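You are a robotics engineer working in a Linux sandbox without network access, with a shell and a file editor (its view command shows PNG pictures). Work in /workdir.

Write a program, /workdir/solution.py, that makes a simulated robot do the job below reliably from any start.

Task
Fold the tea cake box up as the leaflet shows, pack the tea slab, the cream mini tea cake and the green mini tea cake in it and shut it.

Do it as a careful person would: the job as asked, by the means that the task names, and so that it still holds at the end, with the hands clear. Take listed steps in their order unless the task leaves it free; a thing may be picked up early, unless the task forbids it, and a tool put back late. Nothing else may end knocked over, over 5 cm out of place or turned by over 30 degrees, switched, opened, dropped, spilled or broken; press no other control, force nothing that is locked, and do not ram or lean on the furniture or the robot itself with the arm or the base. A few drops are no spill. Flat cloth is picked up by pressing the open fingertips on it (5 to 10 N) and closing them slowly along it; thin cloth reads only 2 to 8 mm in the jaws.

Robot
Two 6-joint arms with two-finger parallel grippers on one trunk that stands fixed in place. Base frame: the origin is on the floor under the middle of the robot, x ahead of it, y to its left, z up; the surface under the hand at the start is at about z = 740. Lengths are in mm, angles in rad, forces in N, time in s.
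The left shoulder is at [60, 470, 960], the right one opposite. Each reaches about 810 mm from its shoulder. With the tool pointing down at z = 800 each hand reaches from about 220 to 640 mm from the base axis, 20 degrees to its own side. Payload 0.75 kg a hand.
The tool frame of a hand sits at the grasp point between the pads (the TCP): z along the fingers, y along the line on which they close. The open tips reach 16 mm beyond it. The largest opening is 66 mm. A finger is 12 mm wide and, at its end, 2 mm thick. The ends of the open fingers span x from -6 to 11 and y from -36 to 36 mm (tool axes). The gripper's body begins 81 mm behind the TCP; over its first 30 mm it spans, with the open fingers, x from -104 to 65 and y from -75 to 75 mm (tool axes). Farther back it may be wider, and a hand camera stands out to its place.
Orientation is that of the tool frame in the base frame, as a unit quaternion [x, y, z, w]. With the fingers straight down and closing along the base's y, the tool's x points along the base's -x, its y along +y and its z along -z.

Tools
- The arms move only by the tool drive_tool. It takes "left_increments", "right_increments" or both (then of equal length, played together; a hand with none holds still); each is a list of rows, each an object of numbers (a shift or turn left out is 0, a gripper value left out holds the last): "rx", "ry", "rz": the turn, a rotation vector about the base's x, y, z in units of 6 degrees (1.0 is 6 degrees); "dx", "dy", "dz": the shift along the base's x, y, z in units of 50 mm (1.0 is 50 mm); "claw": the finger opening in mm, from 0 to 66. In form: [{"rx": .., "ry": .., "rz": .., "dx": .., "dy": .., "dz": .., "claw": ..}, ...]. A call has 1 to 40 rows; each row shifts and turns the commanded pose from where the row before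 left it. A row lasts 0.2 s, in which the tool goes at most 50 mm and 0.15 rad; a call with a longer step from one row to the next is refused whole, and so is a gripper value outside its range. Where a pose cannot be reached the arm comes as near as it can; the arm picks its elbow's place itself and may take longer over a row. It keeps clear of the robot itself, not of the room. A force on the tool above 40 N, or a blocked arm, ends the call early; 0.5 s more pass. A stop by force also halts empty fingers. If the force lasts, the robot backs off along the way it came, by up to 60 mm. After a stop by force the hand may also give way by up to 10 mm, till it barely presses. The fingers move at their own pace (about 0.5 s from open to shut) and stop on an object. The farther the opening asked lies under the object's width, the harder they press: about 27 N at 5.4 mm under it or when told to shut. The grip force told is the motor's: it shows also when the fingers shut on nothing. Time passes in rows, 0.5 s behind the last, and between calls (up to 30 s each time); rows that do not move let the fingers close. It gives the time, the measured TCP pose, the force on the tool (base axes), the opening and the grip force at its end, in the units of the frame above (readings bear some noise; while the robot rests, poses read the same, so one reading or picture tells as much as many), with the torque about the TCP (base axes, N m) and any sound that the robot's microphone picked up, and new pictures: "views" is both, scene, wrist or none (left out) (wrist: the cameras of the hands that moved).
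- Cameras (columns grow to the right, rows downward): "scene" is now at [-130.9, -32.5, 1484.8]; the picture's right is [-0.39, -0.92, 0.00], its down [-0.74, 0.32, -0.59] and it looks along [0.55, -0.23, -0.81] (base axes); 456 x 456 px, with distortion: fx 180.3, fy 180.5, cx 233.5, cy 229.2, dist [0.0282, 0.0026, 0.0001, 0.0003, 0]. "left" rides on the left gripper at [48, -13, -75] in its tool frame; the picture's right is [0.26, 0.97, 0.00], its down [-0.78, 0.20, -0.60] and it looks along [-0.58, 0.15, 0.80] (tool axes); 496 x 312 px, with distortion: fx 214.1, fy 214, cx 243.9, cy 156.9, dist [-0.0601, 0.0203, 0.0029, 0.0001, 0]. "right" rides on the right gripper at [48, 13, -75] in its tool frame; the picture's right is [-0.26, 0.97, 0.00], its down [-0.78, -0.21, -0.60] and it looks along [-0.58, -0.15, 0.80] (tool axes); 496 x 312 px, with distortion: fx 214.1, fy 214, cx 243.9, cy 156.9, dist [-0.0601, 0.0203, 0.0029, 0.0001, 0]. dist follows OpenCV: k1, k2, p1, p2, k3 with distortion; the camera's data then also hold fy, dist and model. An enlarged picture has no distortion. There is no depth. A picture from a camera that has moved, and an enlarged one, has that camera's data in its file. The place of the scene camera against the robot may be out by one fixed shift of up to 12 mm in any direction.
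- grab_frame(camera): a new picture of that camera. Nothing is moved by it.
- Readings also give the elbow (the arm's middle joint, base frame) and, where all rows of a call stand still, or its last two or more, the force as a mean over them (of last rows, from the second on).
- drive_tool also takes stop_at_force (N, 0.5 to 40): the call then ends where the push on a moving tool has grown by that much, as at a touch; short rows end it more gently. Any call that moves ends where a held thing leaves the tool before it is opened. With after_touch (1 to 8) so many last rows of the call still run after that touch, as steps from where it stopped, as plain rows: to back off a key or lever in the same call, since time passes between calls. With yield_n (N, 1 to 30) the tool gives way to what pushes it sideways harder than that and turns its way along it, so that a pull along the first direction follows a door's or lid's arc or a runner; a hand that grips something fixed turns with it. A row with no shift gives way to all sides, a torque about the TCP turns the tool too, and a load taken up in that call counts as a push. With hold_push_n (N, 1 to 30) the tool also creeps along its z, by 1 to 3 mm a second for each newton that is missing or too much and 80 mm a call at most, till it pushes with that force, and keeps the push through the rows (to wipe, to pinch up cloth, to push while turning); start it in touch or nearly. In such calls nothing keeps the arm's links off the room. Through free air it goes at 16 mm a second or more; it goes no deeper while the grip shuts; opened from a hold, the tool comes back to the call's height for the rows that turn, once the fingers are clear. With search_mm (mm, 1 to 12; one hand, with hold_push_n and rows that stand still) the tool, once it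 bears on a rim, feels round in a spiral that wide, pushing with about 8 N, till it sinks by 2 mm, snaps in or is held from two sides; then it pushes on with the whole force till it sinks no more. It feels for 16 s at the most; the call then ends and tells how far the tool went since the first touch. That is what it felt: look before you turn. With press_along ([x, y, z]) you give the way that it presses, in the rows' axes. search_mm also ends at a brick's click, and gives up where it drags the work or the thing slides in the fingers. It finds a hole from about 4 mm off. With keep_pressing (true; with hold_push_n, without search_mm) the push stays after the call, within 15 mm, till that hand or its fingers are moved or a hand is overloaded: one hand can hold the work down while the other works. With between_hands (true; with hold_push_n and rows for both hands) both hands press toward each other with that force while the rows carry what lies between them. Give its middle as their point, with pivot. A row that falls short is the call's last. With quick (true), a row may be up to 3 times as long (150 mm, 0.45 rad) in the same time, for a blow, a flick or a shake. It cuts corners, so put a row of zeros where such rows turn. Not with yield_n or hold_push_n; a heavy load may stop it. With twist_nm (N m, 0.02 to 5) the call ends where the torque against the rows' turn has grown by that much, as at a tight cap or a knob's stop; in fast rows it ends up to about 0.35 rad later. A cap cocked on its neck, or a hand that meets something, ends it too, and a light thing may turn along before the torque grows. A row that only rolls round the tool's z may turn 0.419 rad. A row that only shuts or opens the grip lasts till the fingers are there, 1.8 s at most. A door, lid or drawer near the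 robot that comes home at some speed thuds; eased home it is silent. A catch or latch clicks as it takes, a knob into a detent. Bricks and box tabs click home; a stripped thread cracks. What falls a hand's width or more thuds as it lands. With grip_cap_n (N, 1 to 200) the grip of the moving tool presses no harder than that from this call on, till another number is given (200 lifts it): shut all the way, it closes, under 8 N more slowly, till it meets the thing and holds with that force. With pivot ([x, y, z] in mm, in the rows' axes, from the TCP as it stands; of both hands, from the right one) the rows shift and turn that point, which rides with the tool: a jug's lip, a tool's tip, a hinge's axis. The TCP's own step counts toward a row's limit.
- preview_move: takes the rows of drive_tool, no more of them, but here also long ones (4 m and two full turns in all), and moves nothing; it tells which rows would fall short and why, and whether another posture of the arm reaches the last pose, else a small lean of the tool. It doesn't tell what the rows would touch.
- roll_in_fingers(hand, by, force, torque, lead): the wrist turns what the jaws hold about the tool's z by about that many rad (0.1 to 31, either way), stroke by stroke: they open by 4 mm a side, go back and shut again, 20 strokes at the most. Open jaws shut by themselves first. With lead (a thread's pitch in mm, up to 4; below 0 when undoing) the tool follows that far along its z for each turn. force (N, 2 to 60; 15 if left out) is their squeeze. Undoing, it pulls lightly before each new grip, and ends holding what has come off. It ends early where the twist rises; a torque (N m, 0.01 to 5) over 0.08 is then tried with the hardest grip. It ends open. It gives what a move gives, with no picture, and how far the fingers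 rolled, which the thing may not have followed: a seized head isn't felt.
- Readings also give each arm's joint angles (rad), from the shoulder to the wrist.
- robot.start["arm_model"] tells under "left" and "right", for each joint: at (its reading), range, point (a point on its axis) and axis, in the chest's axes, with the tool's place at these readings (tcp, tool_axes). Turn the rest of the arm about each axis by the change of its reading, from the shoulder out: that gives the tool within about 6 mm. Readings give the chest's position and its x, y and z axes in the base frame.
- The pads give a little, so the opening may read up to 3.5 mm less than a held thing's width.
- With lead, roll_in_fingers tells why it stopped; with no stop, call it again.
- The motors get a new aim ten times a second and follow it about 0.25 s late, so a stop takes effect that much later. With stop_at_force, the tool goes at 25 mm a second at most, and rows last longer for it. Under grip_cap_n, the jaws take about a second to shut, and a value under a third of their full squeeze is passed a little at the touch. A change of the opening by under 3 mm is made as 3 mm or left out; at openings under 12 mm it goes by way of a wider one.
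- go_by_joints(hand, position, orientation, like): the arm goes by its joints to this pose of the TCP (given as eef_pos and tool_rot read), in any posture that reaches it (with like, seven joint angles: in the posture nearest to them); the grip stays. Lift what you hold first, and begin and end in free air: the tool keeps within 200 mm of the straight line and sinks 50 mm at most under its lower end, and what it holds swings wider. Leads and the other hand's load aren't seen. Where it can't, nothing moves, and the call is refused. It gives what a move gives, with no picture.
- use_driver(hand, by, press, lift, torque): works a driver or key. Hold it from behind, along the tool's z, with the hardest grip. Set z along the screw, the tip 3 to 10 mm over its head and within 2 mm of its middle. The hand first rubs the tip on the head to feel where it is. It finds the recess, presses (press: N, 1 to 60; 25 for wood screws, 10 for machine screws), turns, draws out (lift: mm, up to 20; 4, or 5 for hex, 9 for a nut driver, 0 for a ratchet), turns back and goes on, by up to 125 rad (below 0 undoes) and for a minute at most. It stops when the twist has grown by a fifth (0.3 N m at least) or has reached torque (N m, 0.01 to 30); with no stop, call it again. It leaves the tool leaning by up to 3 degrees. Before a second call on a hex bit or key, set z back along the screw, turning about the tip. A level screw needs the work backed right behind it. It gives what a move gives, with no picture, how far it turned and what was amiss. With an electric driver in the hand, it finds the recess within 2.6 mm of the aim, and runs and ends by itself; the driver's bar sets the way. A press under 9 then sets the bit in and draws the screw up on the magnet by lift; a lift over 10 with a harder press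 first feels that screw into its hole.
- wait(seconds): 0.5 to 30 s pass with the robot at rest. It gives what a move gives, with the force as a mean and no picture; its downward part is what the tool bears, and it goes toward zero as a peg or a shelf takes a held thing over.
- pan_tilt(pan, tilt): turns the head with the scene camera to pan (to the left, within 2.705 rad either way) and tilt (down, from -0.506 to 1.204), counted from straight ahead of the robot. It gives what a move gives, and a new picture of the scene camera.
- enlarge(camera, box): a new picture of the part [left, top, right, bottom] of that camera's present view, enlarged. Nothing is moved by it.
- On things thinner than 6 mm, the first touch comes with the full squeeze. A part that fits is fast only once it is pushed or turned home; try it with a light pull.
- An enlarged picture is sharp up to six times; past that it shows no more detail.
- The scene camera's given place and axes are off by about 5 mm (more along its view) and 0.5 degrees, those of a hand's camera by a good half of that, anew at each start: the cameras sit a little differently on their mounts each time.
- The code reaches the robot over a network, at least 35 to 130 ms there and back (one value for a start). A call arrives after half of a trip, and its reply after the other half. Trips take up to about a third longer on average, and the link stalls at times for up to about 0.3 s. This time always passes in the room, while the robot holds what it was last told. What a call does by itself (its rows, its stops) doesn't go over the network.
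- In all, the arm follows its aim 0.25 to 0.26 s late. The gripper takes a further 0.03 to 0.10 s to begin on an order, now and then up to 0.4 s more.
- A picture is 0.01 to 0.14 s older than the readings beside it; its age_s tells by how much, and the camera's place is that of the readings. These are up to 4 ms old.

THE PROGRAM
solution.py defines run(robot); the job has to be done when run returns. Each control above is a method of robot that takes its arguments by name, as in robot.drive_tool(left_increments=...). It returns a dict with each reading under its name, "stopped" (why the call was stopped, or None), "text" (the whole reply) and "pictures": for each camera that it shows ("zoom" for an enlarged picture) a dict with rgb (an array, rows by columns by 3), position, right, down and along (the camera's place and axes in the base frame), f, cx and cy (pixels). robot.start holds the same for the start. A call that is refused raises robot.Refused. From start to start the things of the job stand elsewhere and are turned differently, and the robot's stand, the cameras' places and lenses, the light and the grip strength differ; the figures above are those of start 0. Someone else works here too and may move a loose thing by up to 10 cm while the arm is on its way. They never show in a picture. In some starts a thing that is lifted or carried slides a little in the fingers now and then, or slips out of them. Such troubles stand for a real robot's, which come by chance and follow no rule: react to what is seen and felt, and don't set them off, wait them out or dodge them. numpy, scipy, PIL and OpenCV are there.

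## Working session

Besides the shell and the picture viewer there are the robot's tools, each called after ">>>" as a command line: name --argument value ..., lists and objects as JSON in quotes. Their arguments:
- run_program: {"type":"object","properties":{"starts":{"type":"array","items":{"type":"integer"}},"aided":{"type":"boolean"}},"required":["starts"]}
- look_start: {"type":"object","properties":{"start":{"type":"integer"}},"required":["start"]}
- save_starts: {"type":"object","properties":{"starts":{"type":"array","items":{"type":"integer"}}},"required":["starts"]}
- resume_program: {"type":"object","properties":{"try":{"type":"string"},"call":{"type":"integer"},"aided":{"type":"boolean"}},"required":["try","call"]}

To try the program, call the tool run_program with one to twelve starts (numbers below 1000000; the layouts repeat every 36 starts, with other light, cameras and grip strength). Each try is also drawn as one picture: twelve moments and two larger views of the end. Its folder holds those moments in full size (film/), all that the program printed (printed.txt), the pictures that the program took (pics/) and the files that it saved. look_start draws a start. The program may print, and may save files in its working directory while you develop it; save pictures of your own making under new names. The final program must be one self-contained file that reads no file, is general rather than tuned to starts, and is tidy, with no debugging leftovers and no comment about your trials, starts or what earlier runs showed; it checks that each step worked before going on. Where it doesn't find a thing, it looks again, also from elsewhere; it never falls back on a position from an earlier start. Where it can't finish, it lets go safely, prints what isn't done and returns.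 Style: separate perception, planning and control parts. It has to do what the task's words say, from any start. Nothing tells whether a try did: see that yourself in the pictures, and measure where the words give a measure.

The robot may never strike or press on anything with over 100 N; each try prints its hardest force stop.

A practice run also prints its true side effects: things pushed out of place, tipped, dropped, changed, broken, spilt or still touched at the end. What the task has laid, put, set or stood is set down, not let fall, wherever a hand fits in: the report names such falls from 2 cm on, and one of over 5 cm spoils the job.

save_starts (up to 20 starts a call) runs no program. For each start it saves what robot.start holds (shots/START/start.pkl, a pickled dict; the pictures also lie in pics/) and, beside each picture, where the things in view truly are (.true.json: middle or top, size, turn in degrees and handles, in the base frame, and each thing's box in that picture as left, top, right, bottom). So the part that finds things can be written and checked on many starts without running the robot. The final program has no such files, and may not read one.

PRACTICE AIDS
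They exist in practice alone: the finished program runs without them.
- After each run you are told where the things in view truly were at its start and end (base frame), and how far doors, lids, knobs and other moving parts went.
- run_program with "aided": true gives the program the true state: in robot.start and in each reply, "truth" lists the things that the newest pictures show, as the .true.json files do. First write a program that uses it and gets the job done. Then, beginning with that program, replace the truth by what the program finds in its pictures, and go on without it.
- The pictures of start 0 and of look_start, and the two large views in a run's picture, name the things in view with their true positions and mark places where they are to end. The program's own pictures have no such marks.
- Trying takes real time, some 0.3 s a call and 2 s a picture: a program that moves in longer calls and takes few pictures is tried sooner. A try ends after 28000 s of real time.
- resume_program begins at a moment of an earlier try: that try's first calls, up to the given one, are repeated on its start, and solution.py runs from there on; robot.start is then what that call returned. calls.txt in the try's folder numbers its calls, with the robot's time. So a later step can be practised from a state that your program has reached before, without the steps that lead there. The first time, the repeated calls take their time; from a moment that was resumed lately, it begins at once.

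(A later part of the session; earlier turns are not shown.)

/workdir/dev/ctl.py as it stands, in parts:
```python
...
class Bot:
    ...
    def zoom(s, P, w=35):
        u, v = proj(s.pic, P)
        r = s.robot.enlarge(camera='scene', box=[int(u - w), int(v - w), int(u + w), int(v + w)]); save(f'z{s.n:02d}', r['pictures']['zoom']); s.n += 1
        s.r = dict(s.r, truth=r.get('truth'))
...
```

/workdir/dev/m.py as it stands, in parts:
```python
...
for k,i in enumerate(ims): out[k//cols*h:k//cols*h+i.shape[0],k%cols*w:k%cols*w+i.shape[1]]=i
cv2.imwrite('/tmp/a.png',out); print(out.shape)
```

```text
start 63: the program ran to its end; ended at 1100 s after 475 calls; force stops 0; side effects: none; picture: runs/077_start63/film.png
truly, at the start (base frame, mm): tea cake box middle [377.0, 225.0, 741.0], turned 148.0 degrees; tea slab middle [455.0, -183.0, 750.0], turned -147.0 degrees; tea cake box inside top [376.0, 224.0, 743.0], turned 148.0 degrees; mini tea cake middle [289.0, -265.0, 750.0], turned 35.0 degrees; mini tea cake middle [338.0, -163.0, 750.0], turned 23.0 degrees; tea cake box left lid wing middle [375.0, 13.0, 741.0], turned to 0.0 degrees (shut 90.0, open 0.0); tea cake box back wall middle [328.0, 147.0, 741.0], turned to -0.0 degrees (shut 90.0, open 0.0); tea cake box lid middle [282.0, 74.0, 741.0], turned to -0.0 degrees (shut 90.0, open 0.0); tea cake box lid flap middle [239.0, 4.0, 741.0], turned to 0.0 degrees (shut 90.0, open 0.0); tea cake box left back ear middle [431.0, 83.0, 741.0], turned to 0.0 degrees (shut 90.0, open 0.0); tea cake box right back ear middle [225.0, 212.0, 741.0], turned to 0.0 degrees (shut 90.0, open 0.0); tea cake box left side middle [480.0, 161.0, 741.0], turned to 0.0 degrees (shut 90.0, open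 0.0); tea cake box right side middle [274.0, 289.0, 741.0], turned to 0.0 degrees (shut 90.0, open 0.0); leaflet middle [681.0, -100.0, 873.0], turned 90.0 degrees; tea cake box front wall middle [425.0, 303.0, 741.0], turned to -0.0 degrees (shut 90.0, open 0.0); tea cake box wall top middle [440.0, 327.0, 741.0], turned to -0.0 degrees (shut 90.0, open 0.0)
truly, at the end (base frame, mm): tea cake box middle [379.0, 43.0, 741.0], turned 179.0 degrees; tea slab middle [392.0, 5.0, 753.0], turned 179.0 degrees; tea cake box inside top [379.0, 42.0, 743.0], turned 179.0 degrees; mini tea cake middle [416.0, 66.0, 753.0], turned 4.0 degrees; mini tea cake middle [341.0, 64.0, 753.0], turned 23.0 degrees; blue sample tube middle [428.0, -660.0, 803.0], turned -90.0 degrees; tea cake box wall top middle [380.0, 107.0, 792.0], turned to 82.3 degrees (shut 90.0, open 0.0); tea cake box front wall middle [380.0, 110.0, 767.0], turned to 89.5 degrees (shut 90.0, open 0.0); leaflet middle [674.0, 391.0, 873.0], turned -76.0 degrees; tea cake box inner wall middle [380.0, 103.0, 768.0], turned to 96.8 degrees (shut 90.0, open 0.0); tea cake box lid flap middle [380.0, 98.0, 765.0], turned to 84.7 degrees (shut 90.0, open 0.0); filling block middle [400.0, -720.0, 754.0], turned -90.0 degrees; tea cake box lid middle [379.0, 36.0, 789.0], turned to 95.0 degrees (shut 90.0, open 0.0); tea cake box right side middle [282.0, 45.0, 767.0], turned to 89.8 degrees (shut 90.0, open 0.0); tea cake box right lid wing middle [288.0, 40.0, 770.0], turned to 93.2 degrees (shut 90.0, open 0.0)
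truly, parts that move: tea cake box left lid wing turns from 90 (shut) to 0 (open) degrees: 0 at the start, 0 to 172 on the way, 93.2 at the end; tea cake box back wall turns from 90 (shut) to 0 (open) degrees: -0 at the start, -0.7 to 90.5 on the way, 87.7 at the end; tea cake box lid turns from 90 (shut) to 0 (open) degrees: -0 at the start, -0.2 to 95.4 on the way, 95 at the end; tea cake box lid flap turns from 90 (shut) to 0 (open) degrees: 0 at the start, 0 to 122.8 on the way, 84.7 at the end; tea cake box left back ear turns from 90 (shut) to 0 (open) degrees: 0 at the start, -34.6 to 172 on the way, 90 at the end; tea cake box right back ear turns from 90 (shut) to 0 (open) degrees: 0 at the start, -52.8 to 172 on the way, 90 at the end; tea cake box left side turns from 90 (shut) to 0 (open) degrees: 0 at the start, 0 to 149.6 on the way, 88.8 at the end; tea cake box right side turns from 90 (shut) to 0 (open) degrees: 0 at the start, 0 to 154.7 on the way, 89.8 at the end
The box is folded, packed and shut.

start 66: the program ran to its end; ended at 1062 s after 469 calls; force stops 0; side effects: none; picture: runs/077_start66/film.png
truly, at the start (base frame, mm): tea cake box middle [364.0, 104.0, 741.0], turned 159.0 degrees; tea slab middle [424.0, -221.0, 750.0], turned -12.0 degrees; tea cake box inside top [363.0, 103.0, 743.0], turned 159.0 degrees; mini tea cake middle [276.0, -256.0, 750.0], turned -144.0 degrees; mini tea cake middle [529.0, -340.0, 750.0], turned 101.0 degrees; tea cake box back wall middle [330.0, 19.0, 741.0], turned to -0.0 degrees (shut 90.0, open 0.0); tea cake box lid middle [299.0, -62.0, 741.0], turned to -0.0 degrees (shut 90.0, open 0.0); tea cake box left back ear middle [444.0, -25.0, 741.0], turned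 to 0.0 degrees (shut 90.0, open 0.0); tea cake box left side middle [477.0, 60.0, 741.0], turned to 0.0 degrees (shut 90.0, open 0.0); tea cake box right back ear middle [217.0, 63.0, 741.0], turned to 0.0 degrees (shut 90.0, open 0.0); tea cake box right side middle [250.0, 148.0, 741.0], turned to 0.0 degrees (shut 90.0, open 0.0); tea cake box left lid wing middle [401.0, -105.0, 741.0], turned to 0.0 degrees (shut 90.0, open 0.0); tea cake box front wall middle [397.0, 190.0, 741.0], turned to -0.0 degrees (shut 90.0, open 0.0); tea cake box lid flap middle [269.0, -138.0, 741.0], turned to 0.0 degrees (shut 90.0, open 0.0); tea cake box wall top middle [407.0, 216.0, 741.0], turned to -0.0 degrees (shut 90.0, open 0.0); tea cake box left front ear middle [511.0, 146.0, 741.0], turned to -0.0 degrees (shut 90.0, open 0.0)
truly, at the end (base frame, mm): tea cake box middle [383.0, 46.0, 741.0], turned 179.0 degrees; tea slab middle [394.0, 9.0, 753.0], turned -1.0 degrees; tea cake box inside top [383.0, 45.0, 743.0], turned 179.0 degrees; mini tea cake middle [422.0, 67.0, 753.0], turned -175.0 degrees; mini tea cake middle [343.0, 67.0, 753.0], turned 175.0 degrees; tea cake box wall top middle [385.0, 110.0, 792.0], turned to 83.1 degrees (shut 90.0, open 0.0); leaflet middle [647.0, 309.0, 873.0], turned -82.0 degrees; blue sample tube middle [428.0, -710.0, 803.0], turned -90.0 degrees; tea cake box front wall middle [385.0, 113.0, 767.0], turned to 89.5 degrees (shut 90.0, open 0.0); tea cake box inner wall middle [385.0, 106.0, 768.0], turned to 96.1 degrees (shut 90.0, open 0.0); tea cake box lid flap middle [385.0, 102.0, 768.0], turned to 86.1 degrees (shut 90.0, open 0.0); tea cake box lid middle [383.0, 39.0, 790.0], turned to 93.7 degrees (shut 90.0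, open 0.0); tea cake box right side middle [287.0, 48.0, 767.0], turned to 89.7 degrees (shut 90.0, open 0.0); tea cake box right lid wing middle [292.0, 44.0, 771.0], turned to 93.3 degrees (shut 90.0, open 0.0)
truly, parts that move: tea cake box back wall turns from 90 (shut) to 0 (open) degrees: -0 at the start, -0.6 to 90.6 on the way, 87.7 at the end; tea cake box lid turns from 90 (shut) to 0 (open) degrees: -0 at the start, -0.3 to 94 on the way, 93.7 at the end; tea cake box left back ear turns from 90 (shut) to 0 (open) degrees: 0 at the start, -43.1 to 172 on the way, 91.4 at the end; tea cake box left side turns from 90 (shut) to 0 (open) degrees: 0 at the start, 0 to 151.9 on the way, 88.9 at the end; tea cake box right back ear turns from 90 (shut) to 0 (open) degrees: 0 at the start, -60.9 to 172 on the way, 91.4 at the end; tea cake box right side turns from 90 (shut) to 0 (open) degrees: 0 at the start, 0 to 156.9 on the way, 89.7 at the end; tea cake box left lid wing turns from 90 (shut) to 0 (open) degrees: 0 at the start, 0 to 172 on the way, 93.4 at the end; tea cake box front wall turns from 90 (shut) to 0 (open) degrees: -0 at the start, -0.1 to 90.6 on the way, 89.5 at the end
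The box is folded, packed and shut.

start 72: the program ran to its end; ended at 1038 s after 429 calls; force stops 0; side effects: none; picture: runs/077_start72/film.png
truly, at the start (base frame, mm): tea cake box middle [318.0, 72.0, 741.0], turned 180.0 degrees; tea slab middle [495.0, -240.0, 750.0], turned -43.0 degrees; tea cake box inside top [318.0, 70.0, 743.0], turned 180.0 degrees; mini tea cake middle [328.0, -299.0, 750.0], turned 177.0 degrees; mini tea cake middle [514.0, -337.0, 750.0], turned 97.0 degrees; tea cake box back wall middle [318.0, -20.0, 741.0], turned to -0.0 degrees (shut 90.0, open 0.0); tea cake box left side middle [440.0, 72.0, 741.0], turned to 0.0 degrees (shut 90.0, open 0.0); tea cake box left back ear middle [440.0, -19.0, 741.0], turned to 0.0 degrees (shut 90.0, open 0.0); tea cake box front wall middle [319.0, 164.0, 741.0], turned to -0.0 degrees (shut 90.0, open 0.0); tea cake box lid middle [318.0, -106.0, 741.0], turned to -0.0 degrees (shut 90.0, open 0.0); tea cake box wall top middle [319.0, 192.0, 741.0], turned to -0.0 degrees (shut 90.0, open 0.0); tea cake box left front ear middle [440.0, 164.0, 741.0], turned to -0.0 degrees (shut 90.0, open 0.0); tea cake box left lid wing middle [429.0, -109.0, 741.0], turned to 0.0 degrees (shut 90.0, open 0.0); tea cake box inner wall middle [319.0, 220.0, 741.0], turned to -0.0 degrees (shut 90.0, open 0.0); tea cake box right lid wing middle [208.0, -109.0, 741.0], turned to 0.0 degrees (shut 90.0, open 0.0); tea cake box lid flap middle [318.0, -188.0, 741.0], turned to 0.0 degrees (shut 90.0, open 0.0)
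truly, at the end (base frame, mm): tea cake box middle [385.0, 50.0, 741.0], turned 180.0 degrees; tea slab middle [392.0, 13.0, 753.0], turned 0.0 degrees; tea cake box inside top [385.0, 48.0, 743.0], turned 180.0 degrees; mini tea cake middle [422.0, 74.0, 753.0], turned 146.0 degrees; mini tea cake middle [345.0, 73.0, 753.0], turned 141.0 degrees; tea cake box wall top middle [386.0, 113.0, 792.0], turned to 80.7 degrees (shut 90.0, open 0.0); blue sample tube middle [428.0, -710.0, 803.0], turned -90.0 degrees; tea cake box front wall middle [386.0, 116.0, 767.0], turned to 89.5 degrees (shut 90.0, open 0.0); tea cake box inner wall middle [386.0, 109.0, 768.0], turned to 98.4 degrees (shut 90.0, open 0.0); tea cake box lid flap middle [386.0, 105.0, 767.0], turned to 85.7 degrees (shut 90.0, open 0.0); tea cake box lid middle [385.0, 43.0, 789.0], turned to 94.0 degrees (shut 90.0, open 0.0); leaflet middle [713.0, 333.0, 873.0], turned -93.0 degrees; tea cake box right side middle [289.0, 50.0, 767.0], turned to 89.8 degrees (shut 90.0, open 0.0); tea cake box right lid wing middle [294.0, 46.0, 771.0], turned to 93.2 degrees (shut 90.0, open 0.0)
truly, parts that move: tea cake box back wall turns from 90 (shut) to 0 (open) degrees: -0 at the start, -0.7 to 90.5 on the way, 87.8 at the end; tea cake box left side turns from 90 (shut) to 0 (open) degrees: 0 at the start, 0 to 148.9 on the way, 88.8 at the end; tea cake box left back ear turns from 90 (shut) to 0 (open) degrees: 0 at the start, -31.8 to 172 on the way, 91.5 at the end; tea cake box front wall turns from 90 (shut) to 0 (open) degrees: -0 at the start, -0.1 to 90.8 on the way, 89.5 at the end; tea cake box lid turns from 90 (shut) to 0 (open) degrees: -0 at the start, -0.2 to 94.4 on the way, 94 at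 the end; tea cake box wall top turns from 90 (shut) to 0 (open) degrees: -0 at the start, -2.9 to 82.6 on the way, 80.7 at the end; tea cake box left front ear turns from 90 (shut) to 0 (open) degrees: -0 at the start, -31.8 to 172 on the way, 89.6 at the end; tea cake box left lid wing turns from 90 (shut) to 0 (open) degrees: 0 at the start, 0 to 172 on the way, 93.4 at the end
The box is folded, packed and shut.

start 73: the program ran to its end; ended at 1079 s after 477 calls; force stops 0; side effects: none; picture: runs/077_start73/film.png
truly, at the start (base frame, mm): tea cake box middle [455.0, 257.0, 741.0], turned 142.0 degrees; tea slab middle [436.0, -70.0, 750.0], turned 70.0 degrees; tea cake box inside top [454.0, 256.0, 743.0], turned 142.0 degrees; mini tea cake middle [320.0, -108.0, 750.0], turned -62.0 degrees; mini tea cake middle [542.0, -185.0, 750.0], turned -139.0 degrees; tea cake box back wall middle [398.0, 185.0, 741.0], turned to -0.0 degrees (shut 90.0, open 0.0); tea cake box right back ear middle [303.0, 260.0, 741.0], turned to 0.0 degrees (shut 90.0, open 0.0); tea cake box right side middle [359.0, 332.0, 741.0], turned to 0.0 degrees (shut 90.0, open 0.0); tea cake box right lid wing middle [256.0, 183.0, 741.0], turned to 0.0 degrees (shut 90.0, open 0.0); tea cake box lid middle [345.0, 117.0, 741.0], turned to -0.0 degrees (shut 90.0, open 0.0); tea cake box left back ear middle [494.0, 110.0, 741.0], turned to 0.0 degrees (shut 90.0, open 0.0); tea cake box lid flap middle [294.0, 52.0, 741.0], turned to 0.0 degrees (shut 90.0, open 0.0); tea cake box front wall middle [511.0, 329.0, 741.0], turned to -0.0 degrees (shut 90.0, open 0.0); tea cake box right front ear middle [416.0, 405.0, 741.0], turned to -0.0 degrees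 (shut 90.0, open 0.0); tea cake box left lid wing middle [430.0, 46.0, 741.0], turned to 0.0 degrees (shut 90.0, open 0.0); tea cake box left side middle [550.0, 182.0, 741.0], turned to 0.0 degrees (shut 90.0, open 0.0)
truly, at the end (base frame, mm): tea cake box middle [396.0, 46.0, 741.0], turned 178.0 degrees; tea slab middle [404.0, 10.0, 753.0], turned 178.0 degrees; tea cake box inside top [396.0, 44.0, 743.0], turned 178.0 degrees; mini tea cake middle [432.0, 68.0, 753.0], turned -93.0 degrees; mini tea cake middle [354.0, 70.0, 753.0], turned -138.0 degrees; blue sample tube middle [478.0, -560.0, 803.0], turned -90.0 degrees; filling block middle [450.0, -620.0, 754.0], turned -90.0 degrees; tea cake box wall top middle [398.0, 110.0, 792.0], turned to 82.2 degrees (shut 90.0, open 0.0); tea cake box front wall middle [398.0, 113.0, 767.0], turned to 89.5 degrees (shut 90.0, open 0.0); tea cake box inner wall middle [398.0, 106.0, 768.0], turned to 96.9 degrees (shut 90.0, open 0.0); tea cake box lid flap middle [398.0, 101.0, 767.0], turned to 85.9 degrees (shut 90.0, open 0.0); tea cake box right side middle [299.0, 50.0, 767.0], turned to 89.8 degrees (shut 90.0, open 0.0); tea cake box lid middle [396.0, 39.0, 790.0], turned to 93.9 degrees (shut 90.0, open 0.0); tea cake box right lid wing middle [305.0, 45.0, 771.0], turned to 93.2 degrees (shut 90.0, open 0.0)
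truly, parts that move: tea cake box back wall turns from 90 (shut) to 0 (open) degrees: -0 at the start, -0.7 to 90.5 on the way, 87.7 at the end; tea cake box right back ear turns from 90 (shut) to 0 (open) degrees: 0 at the start, -52.9 to 172 on the way, 90.8 at the end; tea cake box right side turns from 90 (shut) to 0 (open) degrees: 0 at the start, 0 to 154.7 on the way, 89.8 at the end; tea cake box right lid wing turns from 90 (shut) to 0 (open) degrees: 0 at the start, 0 to 172 on the way, 93.2 at the end; tea cake box lid turns from 90 (shut) to 0 (open) degrees: -0 at the start, -0.3 to 93.9 on the way, 93.9 at the end; tea cake box left back ear turns from 90 (shut) to 0 (open) degrees: 0 at the start, -31.4 to 172 on the way, 90.8 at the end; tea cake box lid flap turns from 90 (shut) to 0 (open) degrees: 0 at the start, 0 to 122.4 on the way, 85.9 at the end; tea cake box front wall turns from 90 (shut) to 0 (open) degrees: -0 at the start, -0.1 to 90.5 on the way, 89.5 at the end
The box is folded, packed and shut.

start 77: the program ran to its end; ended at 1023 s after 445 calls; force stops 0; side effects: none; picture: runs/077_start77/film.png
truly, at the start (base frame, mm): tea cake box middle [394.0, 104.0, 741.0], turned 177.0 degrees; tea slab middle [381.0, -268.0, 750.0], turned 155.0 degrees; tea cake box inside top [393.0, 102.0, 743.0], turned 177.0 degrees; mini tea cake middle [490.0, -294.0, 750.0], turned -36.0 degrees; mini tea cake middle [350.0, -437.0, 750.0], turned 154.0 degrees; tea cake box back wall middle [389.0, 12.0, 741.0], turned to -0.0 degrees (shut 90.0, open 0.0); tea cake box right back ear middle [268.0, 19.0, 741.0], turned to 0.0 degrees (shut 90.0, open 0.0); tea cake box lid flap middle [381.0, -156.0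, 741.0], turned to 0.0 degrees (shut 90.0, open 0.0); tea cake box lid middle [385.0, -74.0, 741.0], turned to -0.0 degrees (shut 90.0, open 0.0); tea cake box right lid wing middle [274.0, -71.0, 741.0], turned to 0.0 degrees (shut 90.0, open 0.0); tea cake box right side middle [272.0, 110.0, 741.0], turned to 0.0 degrees (shut 90.0, open 0.0); tea cake box left back ear middle [510.0, 7.0, 741.0], turned to 0.0 degrees (shut 90.0, open 0.0); tea cake box left lid wing middle [495.0, -83.0, 741.0], turned to 0.0 degrees (shut 90.0, open 0.0); tea cake box left side middle [515.0, 98.0, 741.0], turned to 0.0 degrees (shut 90.0, open 0.0); tea cake box front wall middle [398.0, 196.0, 741.0], turned to -0.0 degrees (shut 90.0, open 0.0); tea cake box right front ear middle [277.0, 202.0, 741.0], turned to -0.0 degrees (shut 90.0, open 0.0)
truly, at the end (base frame, mm): tea cake box middle [379.0, 41.0, 741.0], turned 179.0 degrees; tea slab middle [387.0, 6.0, 753.0], turned 180.0 degrees; tea cake box inside top [379.0, 40.0, 743.0], turned 179.0 degrees; mini tea cake middle [417.0, 62.0, 753.0], turned -38.0 degrees; mini tea cake middle [339.0, 65.0, 753.0], turned 149.0 degrees; tea cake box wall top middle [380.0, 105.0, 792.0], turned to 82.3 degrees (shut 90.0, open 0.0); leaflet middle [643.0, 285.0, 873.0], turned -82.0 degrees; tea cake box front wall middle [380.0, 108.0, 767.0], turned to 89.5 degrees (shut 90.0, open 0.0); tea cake box inner wall middle [380.0, 101.0, 768.0], turned to 96.8 degrees (shut 90.0, open 0.0); tea cake box lid flap middle [380.0, 97.0, 765.0], turned to 84.9 degrees (shut 90.0, open 0.0); blue sample tube middle [428.0, -760.0, 803.0], turned -90.0 degrees; tea cake box lid middle [379.0, 34.0, 789.0], turned to 94.8 degrees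 (shut 90.0, open 0.0); tea cake box right side middle [282.0, 43.0, 767.0], turned to 89.8 degrees (shut 90.0, open 0.0); tea cake box right lid wing middle [288.0, 38.0, 770.0], turned to 92.3 degrees (shut 90.0, open 0.0)
truly, parts that move: tea cake box back wall turns from 90 (shut) to 0 (open) degrees: -0 at the start, -0.7 to 90.6 on the way, 87.7 at the end; tea cake box right back ear turns from 90 (shut) to 0 (open) degrees: 0 at the start, -55.2 to 172 on the way, 90 at the end; tea cake box lid flap turns from 90 (shut) to 0 (open) degrees: 0 at the start, 0 to 118.5 on the way, 84.9 at the end; tea cake box lid turns from 90 (shut) to 0 (open) degrees: -0 at the start, -0.3 to 94.8 on the way, 94.8 at the end; tea cake box right lid wing turns from 90 (shut) to 0 (open) degrees: 0 at the start, 0 to 172 on the way, 92.3 at the end; tea cake box right side turns from 90 (shut) to 0 (open) degrees: 0 at the start, 0 to 155.3 on the way, 89.8 at the end; tea cake box left back ear turns from 90 (shut) to 0 (open) degrees: 0 at the start, -29.4 to 172 on the way, 90 at the end; tea cake box left lid wing turns from 90 (shut) to 0 (open) degrees: 0 at the start, 0 to 172 on the way, 92.6 at the end
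The box is folded, packed and shut.

start 80: the program ran to its end; ended at 1056 s after 459 calls; force stops 0; side effects: none; picture: runs/077_start80/film.png
truly, at the start (base frame, mm): tea cake box middle [343.0, 135.0, 741.0], turned 179.0 degrees; tea slab middle [426.0, -228.0, 750.0], turned 161.0 degrees; tea cake box inside top [343.0, 134.0, 743.0], turned 179.0 degrees; mini tea cake middle [356.0, -328.0, 750.0], turned 5.0 degrees; mini tea cake middle [311.0, -214.0, 750.0], turned 135.0 degrees; tea cake box back wall middle [341.0, 44.0, 741.0], turned to -0.0 degrees (shut 90.0, open 0.0); tea cake box right side middle [221.0, 138.0, 741.0], turned to 0.0 degrees (shut 90.0, open 0.0); tea cake box front wall middle [345.0, 227.0, 741.0], turned to -0.0 degrees (shut 90.0, open 0.0); tea cake box left side middle [465.0, 133.0, 741.0], turned to 0.0 degrees (shut 90.0, open 0.0); tea cake box right back ear middle [220.0, 46.0, 741.0], turned to 0.0 degrees (shut 90.0, open 0.0); tea cake box left back ear middle [463.0, 42.0, 741.0], turned to 0.0 degrees (shut 90.0, open 0.0); tea cake box wall top middle [345.0, 255.0, 741.0], turned to -0.0 degrees (shut 90.0, open 0.0); tea cake box lid middle [340.0, -43.0, 741.0], turned to -0.0 degrees (shut 90.0, open 0.0); tea cake box right front ear middle [223.0, 230.0, 741.0], turned to -0.0 degrees (shut 90.0, open 0.0); tea cake box left front ear middle [466.0, 225.0, 741.0], turned to -0.0 degrees (shut 90.0, open 0.0); tea cake box inner wall middle [346.0, 283.0, 741.0], turned to -0.0 degrees (shut 90.0, open 0.0)
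truly, at the end (base frame, mm): tea cake box middle [384.0, 42.0, 741.0], turned 179.0 degrees; tea slab middle [389.0, 5.0, 753.0], turned 0.0 degrees; tea cake box inside top [384.0, 41.0, 743.0], turned 179.0 degrees; mini tea cake middle [421.0, 65.0, 753.0], turned 19.0 degrees; mini tea cake middle [344.0, 67.0, 753.0], turned 134.0 degrees; leaflet middle [618.0, 324.0, 873.0], turned -90.0 degrees; tea cake box wall top middle [386.0, 106.0, 792.0], turned to 76.8 degrees (shut 90.0, open 0.0); blue sample tube middle [378.0, -710.0, 803.0], turned -90.0 degrees; tea cake box front wall middle [386.0, 109.0, 767.0], turned to 89.6 degrees (shut 90.0, open 0.0); tea cake box inner wall middle [386.0, 102.0, 768.0], turned to 102.2 degrees (shut 90.0, open 0.0); tea cake box lid flap middle [386.0, 98.0, 770.0], turned to 87.0 degrees (shut 90.0, open 0.0); tea cake box lid middle [384.0, 35.0, 791.0], turned to 92.7 degrees (shut 90.0, open 0.0); tea cake box right lid wing middle [293.0, 40.0, 773.0], turned to 93.1 degrees (shut 90.0, open 0.0); tea cake box right side middle [288.0, 44.0, 767.0], turned to 89.6 degrees (shut 90.0, open 0.0); leaflet middle [641.0, -150.0, 873.0], turned 90.0 degrees; tea cake box back wall middle [383.0, -25.0, 767.0], turned to 87.5 degrees (shut 90.0, open 0.0)
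truly, parts that move: tea cake box back wall turns from 90 (shut) to 0 (open) degrees: -0 at the start, -0.5 to 90.5 on the way, 87.5 at the end; tea cake box right side turns from 90 (shut) to 0 (open) degrees: 0 at the start, 0 to 159.9 on the way, 89.6 at the end; tea cake box front wall turns from 90 (shut) to 0 (open) degrees: -0 at the start, -0.1 to 90.8 on the way, 89.6 at the end; tea cake box left side turns from 90 (shut) to 0 (open) degrees: 0 at the start, 0 to 149.5 on the way, 88.6 at the end; tea cake box right back ear turns from 90 (shut) to 0 (open) degrees: 0 at the start, -67.6 to 172 on the way, 89.4 at the end; tea cake box left back ear turns from 90 (shut) to 0 (open) degrees: 0 at the start, -34 to 172 on the way, 89.4 at the end; tea cake box wall top turns from 90 (shut) to 0 (open) degrees: -0 at the start, -3 to 79.4 on the way, 76.8 at the end; tea cake box lid turns from 90 (shut) to 0 (open) degrees: -0 at the start, -0.2 to 93.1 on the way, 92.7 at the end
The box is folded, packed and shut.

start 83: the program ran to its end; ended at 1071 s after 450 calls; force stops 0; side effects: none; picture: runs/077_start83/film.png
truly, at the start (base frame, mm): tea cake box middle [444.0, 121.0, 741.0], turned 161.0 degrees; tea slab middle [574.0, -230.0, 750.0], turned 118.0 degrees; tea cake box inside top [443.0, 120.0, 743.0], turned 161.0 degrees; mini tea cake middle [406.0, -230.0, 750.0], turned 10.0 degrees; mini tea cake middle [532.0, -381.0, 750.0], turned -172.0 degrees; tea cake box right back ear middle [299.0, 75.0, 741.0], turned to 0.0 degrees (shut 90.0, open 0.0); tea cake box back wall middle [414.0, 35.0, 741.0], turned to -0.0 degrees (shut 90.0, open 0.0); tea cake box right side middle [329.0, 161.0, 741.0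], turned to 0.0 degrees (shut 90.0, open 0.0); tea cake box right lid wing middle [280.0, -14.0, 741.0], turned to 0.0 degrees (shut 90.0, open 0.0); tea cake box lid middle [386.0, -47.0, 741.0], turned to -0.0 degrees (shut 90.0, open 0.0); tea cake box right front ear middle [360.0, 249.0, 741.0], turned to -0.0 degrees (shut 90.0, open 0.0); tea cake box lid flap middle [359.0, -124.0, 741.0], turned to 0.0 degrees (shut 90.0, open 0.0); tea cake box front wall middle [474.0, 208.0, 741.0], turned to -0.0 degrees (shut 90.0, open 0.0); tea cake box left back ear middle [529.0, -5.0, 741.0], turned to 0.0 degrees (shut 90.0, open 0.0); tea cake box left lid wing middle [489.0, -86.0, 741.0], turned to 0.0 degrees (shut 90.0, open 0.0); tea cake box wall top middle [483.0, 235.0, 741.0], turned to -0.0 degrees (shut 90.0, open 0.0)
truly, at the end (base frame, mm): tea cake box middle [385.0, 40.0, 741.0], turned 178.0 degrees; tea slab middle [396.0, 2.0, 753.0], turned 178.0 degrees; tea cake box inside top [385.0, 38.0, 743.0], turned 178.0 degrees; mini tea cake middle [423.0, 62.0, 753.0], turned 9.0 degrees; mini tea cake middle [347.0, 64.0, 753.0], turned -173.0 degrees; tea cake box wall top middle [388.0, 103.0, 792.0], turned to 81.1 degrees (shut 90.0, open 0.0); tea cake box front wall middle [388.0, 107.0, 767.0], turned to 89.5 degrees (shut 90.0, open 0.0); tea cake box inner wall middle [388.0, 100.0, 768.0], turned to 97.9 degrees (shut 90.0, open 0.0); tea cake box lid flap middle [388.0, 95.0, 768.0], turned to 86.1 degrees (shut 90.0, open 0.0); blue sample tube middle [528.0, -710.0, 803.0], turned -90.0 degrees; tea cake box lid middle [385.0, 33.0, 790.0], turned to 93.7 degrees (shut 90.0, open 0.0); tea cake box right side middle [289.0, 44.0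, 767.0], turned to 89.7 degrees (shut 90.0, open 0.0); tea cake box right lid wing middle [294.0, 39.0, 771.0], turned to 92.9 degrees (shut 90.0, open 0.0); tea cake box back wall middle [383.0, -28.0, 767.0], turned to 87.8 degrees (shut 90.0, open 0.0)
truly, parts that move: tea cake box right back ear turns from 90 (shut) to 0 (open) degrees: 0 at the start, -59.7 to 172 on the way, 91.5 at the end; tea cake box back wall turns from 90 (shut) to 0 (open) degrees: -0 at the start, -0.6 to 90.6 on the way, 87.8 at the end; tea cake box right side turns from 90 (shut) to 0 (open) degrees: 0 at the start, 0 to 156.6 on the way, 89.7 at the end; tea cake box right lid wing turns from 90 (shut) to 0 (open) degrees: 0 at the start, 0 to 172 on the way, 92.9 at the end; tea cake box lid turns from 90 (shut) to 0 (open) degrees: -0 at the start, -0.2 to 93.8 on the way, 93.7 at the end; tea cake box right front ear turns from 90 (shut) to 0 (open) degrees: -0 at the start, -59.8 to 172 on the way, 89.6 at the end; tea cake box lid flap turns from 90 (shut) to 0 (open) degrees: 0 at the start, 0 to 126.9 on the way, 86.1 at the end; tea cake box front wall turns from 90 (shut) to 0 (open) degrees: -0 at the start, -0.1 to 90.6 on the way, 89.5 at the end
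The box is folded, packed and shut.

start 176: the program ran to its end; ended at 1256 s after 534 calls; force stops 0; side effects: none; picture: runs/077_start176/film.png
truly, at the start (base frame, mm): tea cake box middle [360.0, 311.0, 741.0], turned 33.0 degrees; tea slab middle [407.0, -73.0, 750.0], turned 116.0 degrees; tea cake box inside top [359.0, 312.0, 743.0], turned 33.0 degrees; mini tea cake middle [337.0, -294.0, 750.0], turned 25.0 degrees; mini tea cake middle [371.0, -189.0, 750.0], turned -132.0 degrees; tea cake box front wall middle [410.0, 233.0, 741.0], turned to -0.0 degrees (shut 90.0, open 0.0); tea cake box wall top middle [425.0, 210.0, 741.0], turned to -0.0 degrees (shut 90.0, open 0.0); tea cake box left front ear middle [308.0, 167.0, 741.0], turned to -0.0 degrees (shut 90.0, open 0.0); tea cake box inner wall middle [440.0, 186.0, 741.0], turned to -0.0 degrees (shut 90.0, open 0.0); tea cake box left side middle [258.0, 245.0, 741.0], turned to 0.0 degrees (shut 90.0, open 0.0); tea cake box back wall middle [311.0, 388.0, 741.0], turned to -0.0 degrees (shut 90.0, open 0.0); tea cake box right front ear middle [512.0, 299.0, 741.0], turned to -0.0 degrees (shut 90.0, open 0.0); tea cake box left back ear middle [209.0, 322.0, 741.0], turned to 0.0 degrees (shut 90.0, open 0.0); tea cake box right side middle [463.0, 376.0, 741.0], turned to 0.0 degrees (shut 90.0, open 0.0); tea cake box right back ear middle [413.0, 453.0, 741.0], turned to 0.0 degrees (shut 90.0, open 0.0); tea cake box lid middle [264.0, 460.0, 741.0], turned to -0.0 degrees (shut 90.0, open 0.0)
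truly, at the end (base frame, mm): tea cake box middle [384.0, 38.0, 741.0], turned 178.0 degrees; tea slab middle [389.0, 3.0, 753.0], turned 178.0 degrees; tea cake box inside top [384.0, 36.0, 743.0], turned 178.0 degrees; mini tea cake middle [421.0, 61.0, 753.0], turned 9.0 degrees; mini tea cake middle [345.0, 62.0, 753.0], turned -132.0 degrees; blue sample tube middle [428.0, -610.0, 803.0], turned -90.0 degrees; tea cake box wall top middle [386.0, 102.0, 792.0], turned to 80.7 degrees (shut 90.0, open 0.0); filling block middle [400.0, -670.0, 754.0], turned -90.0 degrees; tea cake box front wall middle [386.0, 105.0, 767.0], turned to 89.5 degrees (shut 90.0, open 0.0); tea cake box inner wall middle [386.0, 98.0, 768.0], turned to 98.4 degrees (shut 90.0, open 0.0); tea cake box lid flap middle [386.0, 93.0, 769.0], turned to 86.9 degrees (shut 90.0, open 0.0); leaflet middle [720.0, 399.0, 873.0], turned -87.0 degrees; tea cake box lid middle [384.0, 31.0, 791.0], turned to 92.9 degrees (shut 90.0, open 0.0); tea cake box right side middle [287.0, 41.0, 767.0], turned to 89.8 degrees (shut 90.0, open 0.0); tea cake box right lid wing middle [293.0, 37.0, 772.0], turned to 93.2 degrees (shut 90.0, open 0.0)
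truly, parts that move: tea cake box front wall turns from 90 (shut) to 0 (open) degrees: -0 at the start, -0.1 to 90.8 on the way, 89.5 at the end; tea cake box wall top turns from 90 (shut) to 0 (open) degrees: -0 at the start, -3 to 83.5 on the way, 80.7 at the end; tea cake box left front ear turns from 90 (shut) to 0 (open) degrees: -0 at the start, -33.2 to 172 on the way, 89.6 at the end; tea cake box inner wall turns from 90 (shut) to 0 (open) degrees: -0 at the start, -0.3 to 154.4 on the way, 98.4 at the end; tea cake box left side turns from 90 (shut) to 0 (open) degrees: 0 at the start, 0 to 149.3 on the way, 88.8 at the end; tea cake box back wall turns from 90 (shut) to 0 (open) degrees: -0 at the start, -0.5 to 90.6 on the way, 87.7 at the end; tea cake box right front ear turns from 90 (shut) to 0 (open) degrees: -0 at the start, -73.9 to 172 on the way, 89.6 at the end; tea cake box left back ear turns from 90 (shut) to 0 (open) degrees: 0 at the start, -33.2 to 172 on the way, 91.8 at the end
The box is folded, packed and shut.

start 179: the program ran to its end; ended at 1332 s after 577 calls; force stops 0; side effects: none; picture: runs/077_start179/film.png
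truly, at the start (base frame, mm): tea cake box middle [372.0, 269.0, 741.0], turned -28.0 degrees; tea slab middle [449.0, -139.0, 750.0], turned 172.0 degrees; tea cake box inside top [373.0, 271.0, 743.0], turned -28.0 degrees; mini tea cake middle [331.0, -111.0, 750.0], turned -83.0 degrees; mini tea cake middle [353.0, -283.0, 750.0], turned 82.0 degrees; tea cake box front wall middle [328.0, 189.0, 741.0], turned to -0.0 degrees (shut 90.0, open 0.0); tea cake box wall top middle [315.0, 164.0, 741.0], turned to 0.0 degrees (shut 90.0, open 0.0); tea cake box inner wall middle [301.0, 139.0, 741.0], turned to 0.0 degrees (shut 90.0, open 0.0); tea cake box right front ear middle [435.0, 130.0, 741.0], turned to -0.0 degrees (shut 90.0, open 0.0); tea cake box right side middle [479.0, 211.0, 741.0], turned to 0.0 degrees (shut 90.0, open 0.0); tea cake box left front ear middle [221.0, 246.0, 741.0], turned to -0.0 degrees (shut 90.0, open 0.0); tea cake box left side middle [265.0, 327.0, 741.0], turned to 0.0 degrees (shut 90.0, open 0.0); tea cake box back wall middle [416.0, 350.0, 741.0], turned to -0.0 degrees (shut 90.0, open 0.0); tea cake box right back ear middle [522.0, 292.0, 741.0], turned to 0.0 degrees (shut 90.0, open 0.0); tea cake box left back ear middle [308.0, 407.0, 741.0], turned to 0.0 degrees (shut 90.0, open 0.0); tea cake box lid middle [457.0, 426.0, 741.0], turned to 0.0 degrees (shut 90.0, open 0.0)
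truly, at the end (base frame, mm): tea cake box middle [385.0, 43.0, 741.0], turned 178.0 degrees; tea slab middle [392.0, 5.0, 753.0], turned 178.0 degrees; tea cake box inside top [385.0, 41.0, 743.0], turned 178.0 degrees; mini tea cake middle [422.0, 66.0, 753.0], turned -98.0 degrees; mini tea cake middle [346.0, 67.0, 753.0], turned 82.0 degrees; blue sample tube middle [428.0, -660.0, 803.0], turned -90.0 degrees; tea cake box wall top middle [388.0, 106.0, 792.0], turned to 81.4 degrees (shut 90.0, open 0.0); tea cake box front wall middle [388.0, 110.0, 767.0], turned to 89.5 degrees (shut 90.0, open 0.0); tea cake box inner wall middle [388.0, 102.0, 768.0], turned to 97.7 degrees (shut 90.0, open 0.0); tea cake box lid flap middle [388.0, 98.0, 767.0], turned to 85.7 degrees (shut 90.0, open 0.0); leaflet middle [691.0, 377.0, 873.0], turned -81.0 degrees; filling block middle [400.0, -720.0, 754.0], turned -90.0 degrees; tea cake box right side middle [289.0, 46.0, 767.0], turned to 89.8 degrees (shut 90.0, open 0.0); tea cake box lid middle [385.0, 36.0, 789.0], turned to 94.1 degrees (shut 90.0, open 0.0); tea cake box right lid wing middle [294.0, 42.0, 771.0], turned to 93.3 degrees (shut 90.0, open 0.0)
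truly, parts that move: tea cake box front wall turns from 90 (shut) to 0 (open) degrees: -0 at the start, -0.1 to 90.6 on the way, 89.5 at the end; tea cake box wall top turns from 90 (shut) to 0 (open) degrees: 0 at the start, -1.6 to 83.6 on the way, 81.4 at the end; tea cake box inner wall turns from 90 (shut) to 0 (open) degrees: 0 at the start, -0.2 to 154.4 on the way, 97.7 at the end; tea cake box right front ear turns from 90 (shut) to 0 (open) degrees: -0 at the start, -71.4 to 172 on the way, 89.6 at the end; tea cake box right side turns from 90 (shut) to 0 (open) degrees: 0 at the start, 0 to 159.3 on the way, 89.8 at the end; tea cake box left front ear turns from 90 (shut) to 0 (open) degrees: -0 at the start, -35.5 to 172 on the way, 89.6 at the end; tea cake box left side turns from 90 (shut) to 0 (open) degrees: 0 at the start, -0.1 to 149.9 on the way, 88.8 at the end; tea cake box back wall turns from 90 (shut) to 0 (open) degrees: -0 at the start, -0.8 to 90.5 on the way, 87.7 at the end
The box is folded, packed and shut.
```

```bash
cd /workdir
cp solution.py /tmp/solution_077.py; python3 - <<'EOF'
import cv2,glob,numpy as np
ims=[]
for s in (140,143,61,63,66,72,73,77,80,83,176,179):
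    f=sorted(glob.glob(f'/workdir/runs/077_start{s}/pics/*zoom.png'))[-1]
    im=cv2.imread(f); h,w=im.shape[:2]; im=cv2.resize(im[int(h*.2):int(h*.8),int(w*.1):int(w*.7)],(380,380)); cv2.putText(im,str(s),(4,18),0,.6,(0,255,255),2); ims.append(im)
cv2.imwrite('/tmp/a.png',np.vstack([np.hstack(ims[i:i+4]) for i in (0,4,8)]))
EOF
grep -n "def roll_inner_wall" src/d_moves.py; sed -n '/def pinch_front/,/def poise_over/p' src/d_moves.py
```

```text
299:    def roll_inner_wall(self, x):
    def pinch_front(self, x):
        """Squeeze the foot of the inner wall against the front wall, and poise the other hand over their top."""
        box, left, right = self.box, self.left, self.right
        left.line(box.at(x, 66, 15), box.rot @ attitude(0), pace=3, force=-2 * Z, claw=16)
        left.line(box.at(x, 66, 11), pace=2)
        self.grip(left, self.FULL_GRIP)
        self.rise(right, 72)
        right.line(box.at(*RIDGE, 72), box.rot @ attitude(-85, 65, 15))
        self.go()

    def latch(self):
        """The right hand presses the wall's top down while the left one lets the tabs slide over their slots."""
        box, left, right = self.box, self.left, self.right
        right.line(box.at(*RIDGE, 62))
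        self.driver.settle(right)
        right.line(box.at(*RIDGE, 54.5), force=-27 * Z, rows=6)
        self.go()
        for _ in range(5):
            if right.lag()[2] > 10:
                raise Trouble('the fingertip slipped off the front wall')
            left.jaws(15, rows=5)
            self.go()
            if self.driver.clicks > 1:
                right.push(NONE)
                left.shift(NONE, force=NONE, claw=50, rows=4)
                return self.go()
            self.grip(left, self.FULL_GRIP)
        raise Trouble('the tabs do not click into their slots')

    def over(self, pose, rot, height, **how):
        """Bring the right hand's pads to `height` above where they would hold a piece of tea at this pose."""
        self.right.line(vec(*pose[:2], pose[3] + GRIP_HEIGHT + height), rot, **how)

    def poise_over(self, tea, rot):
```

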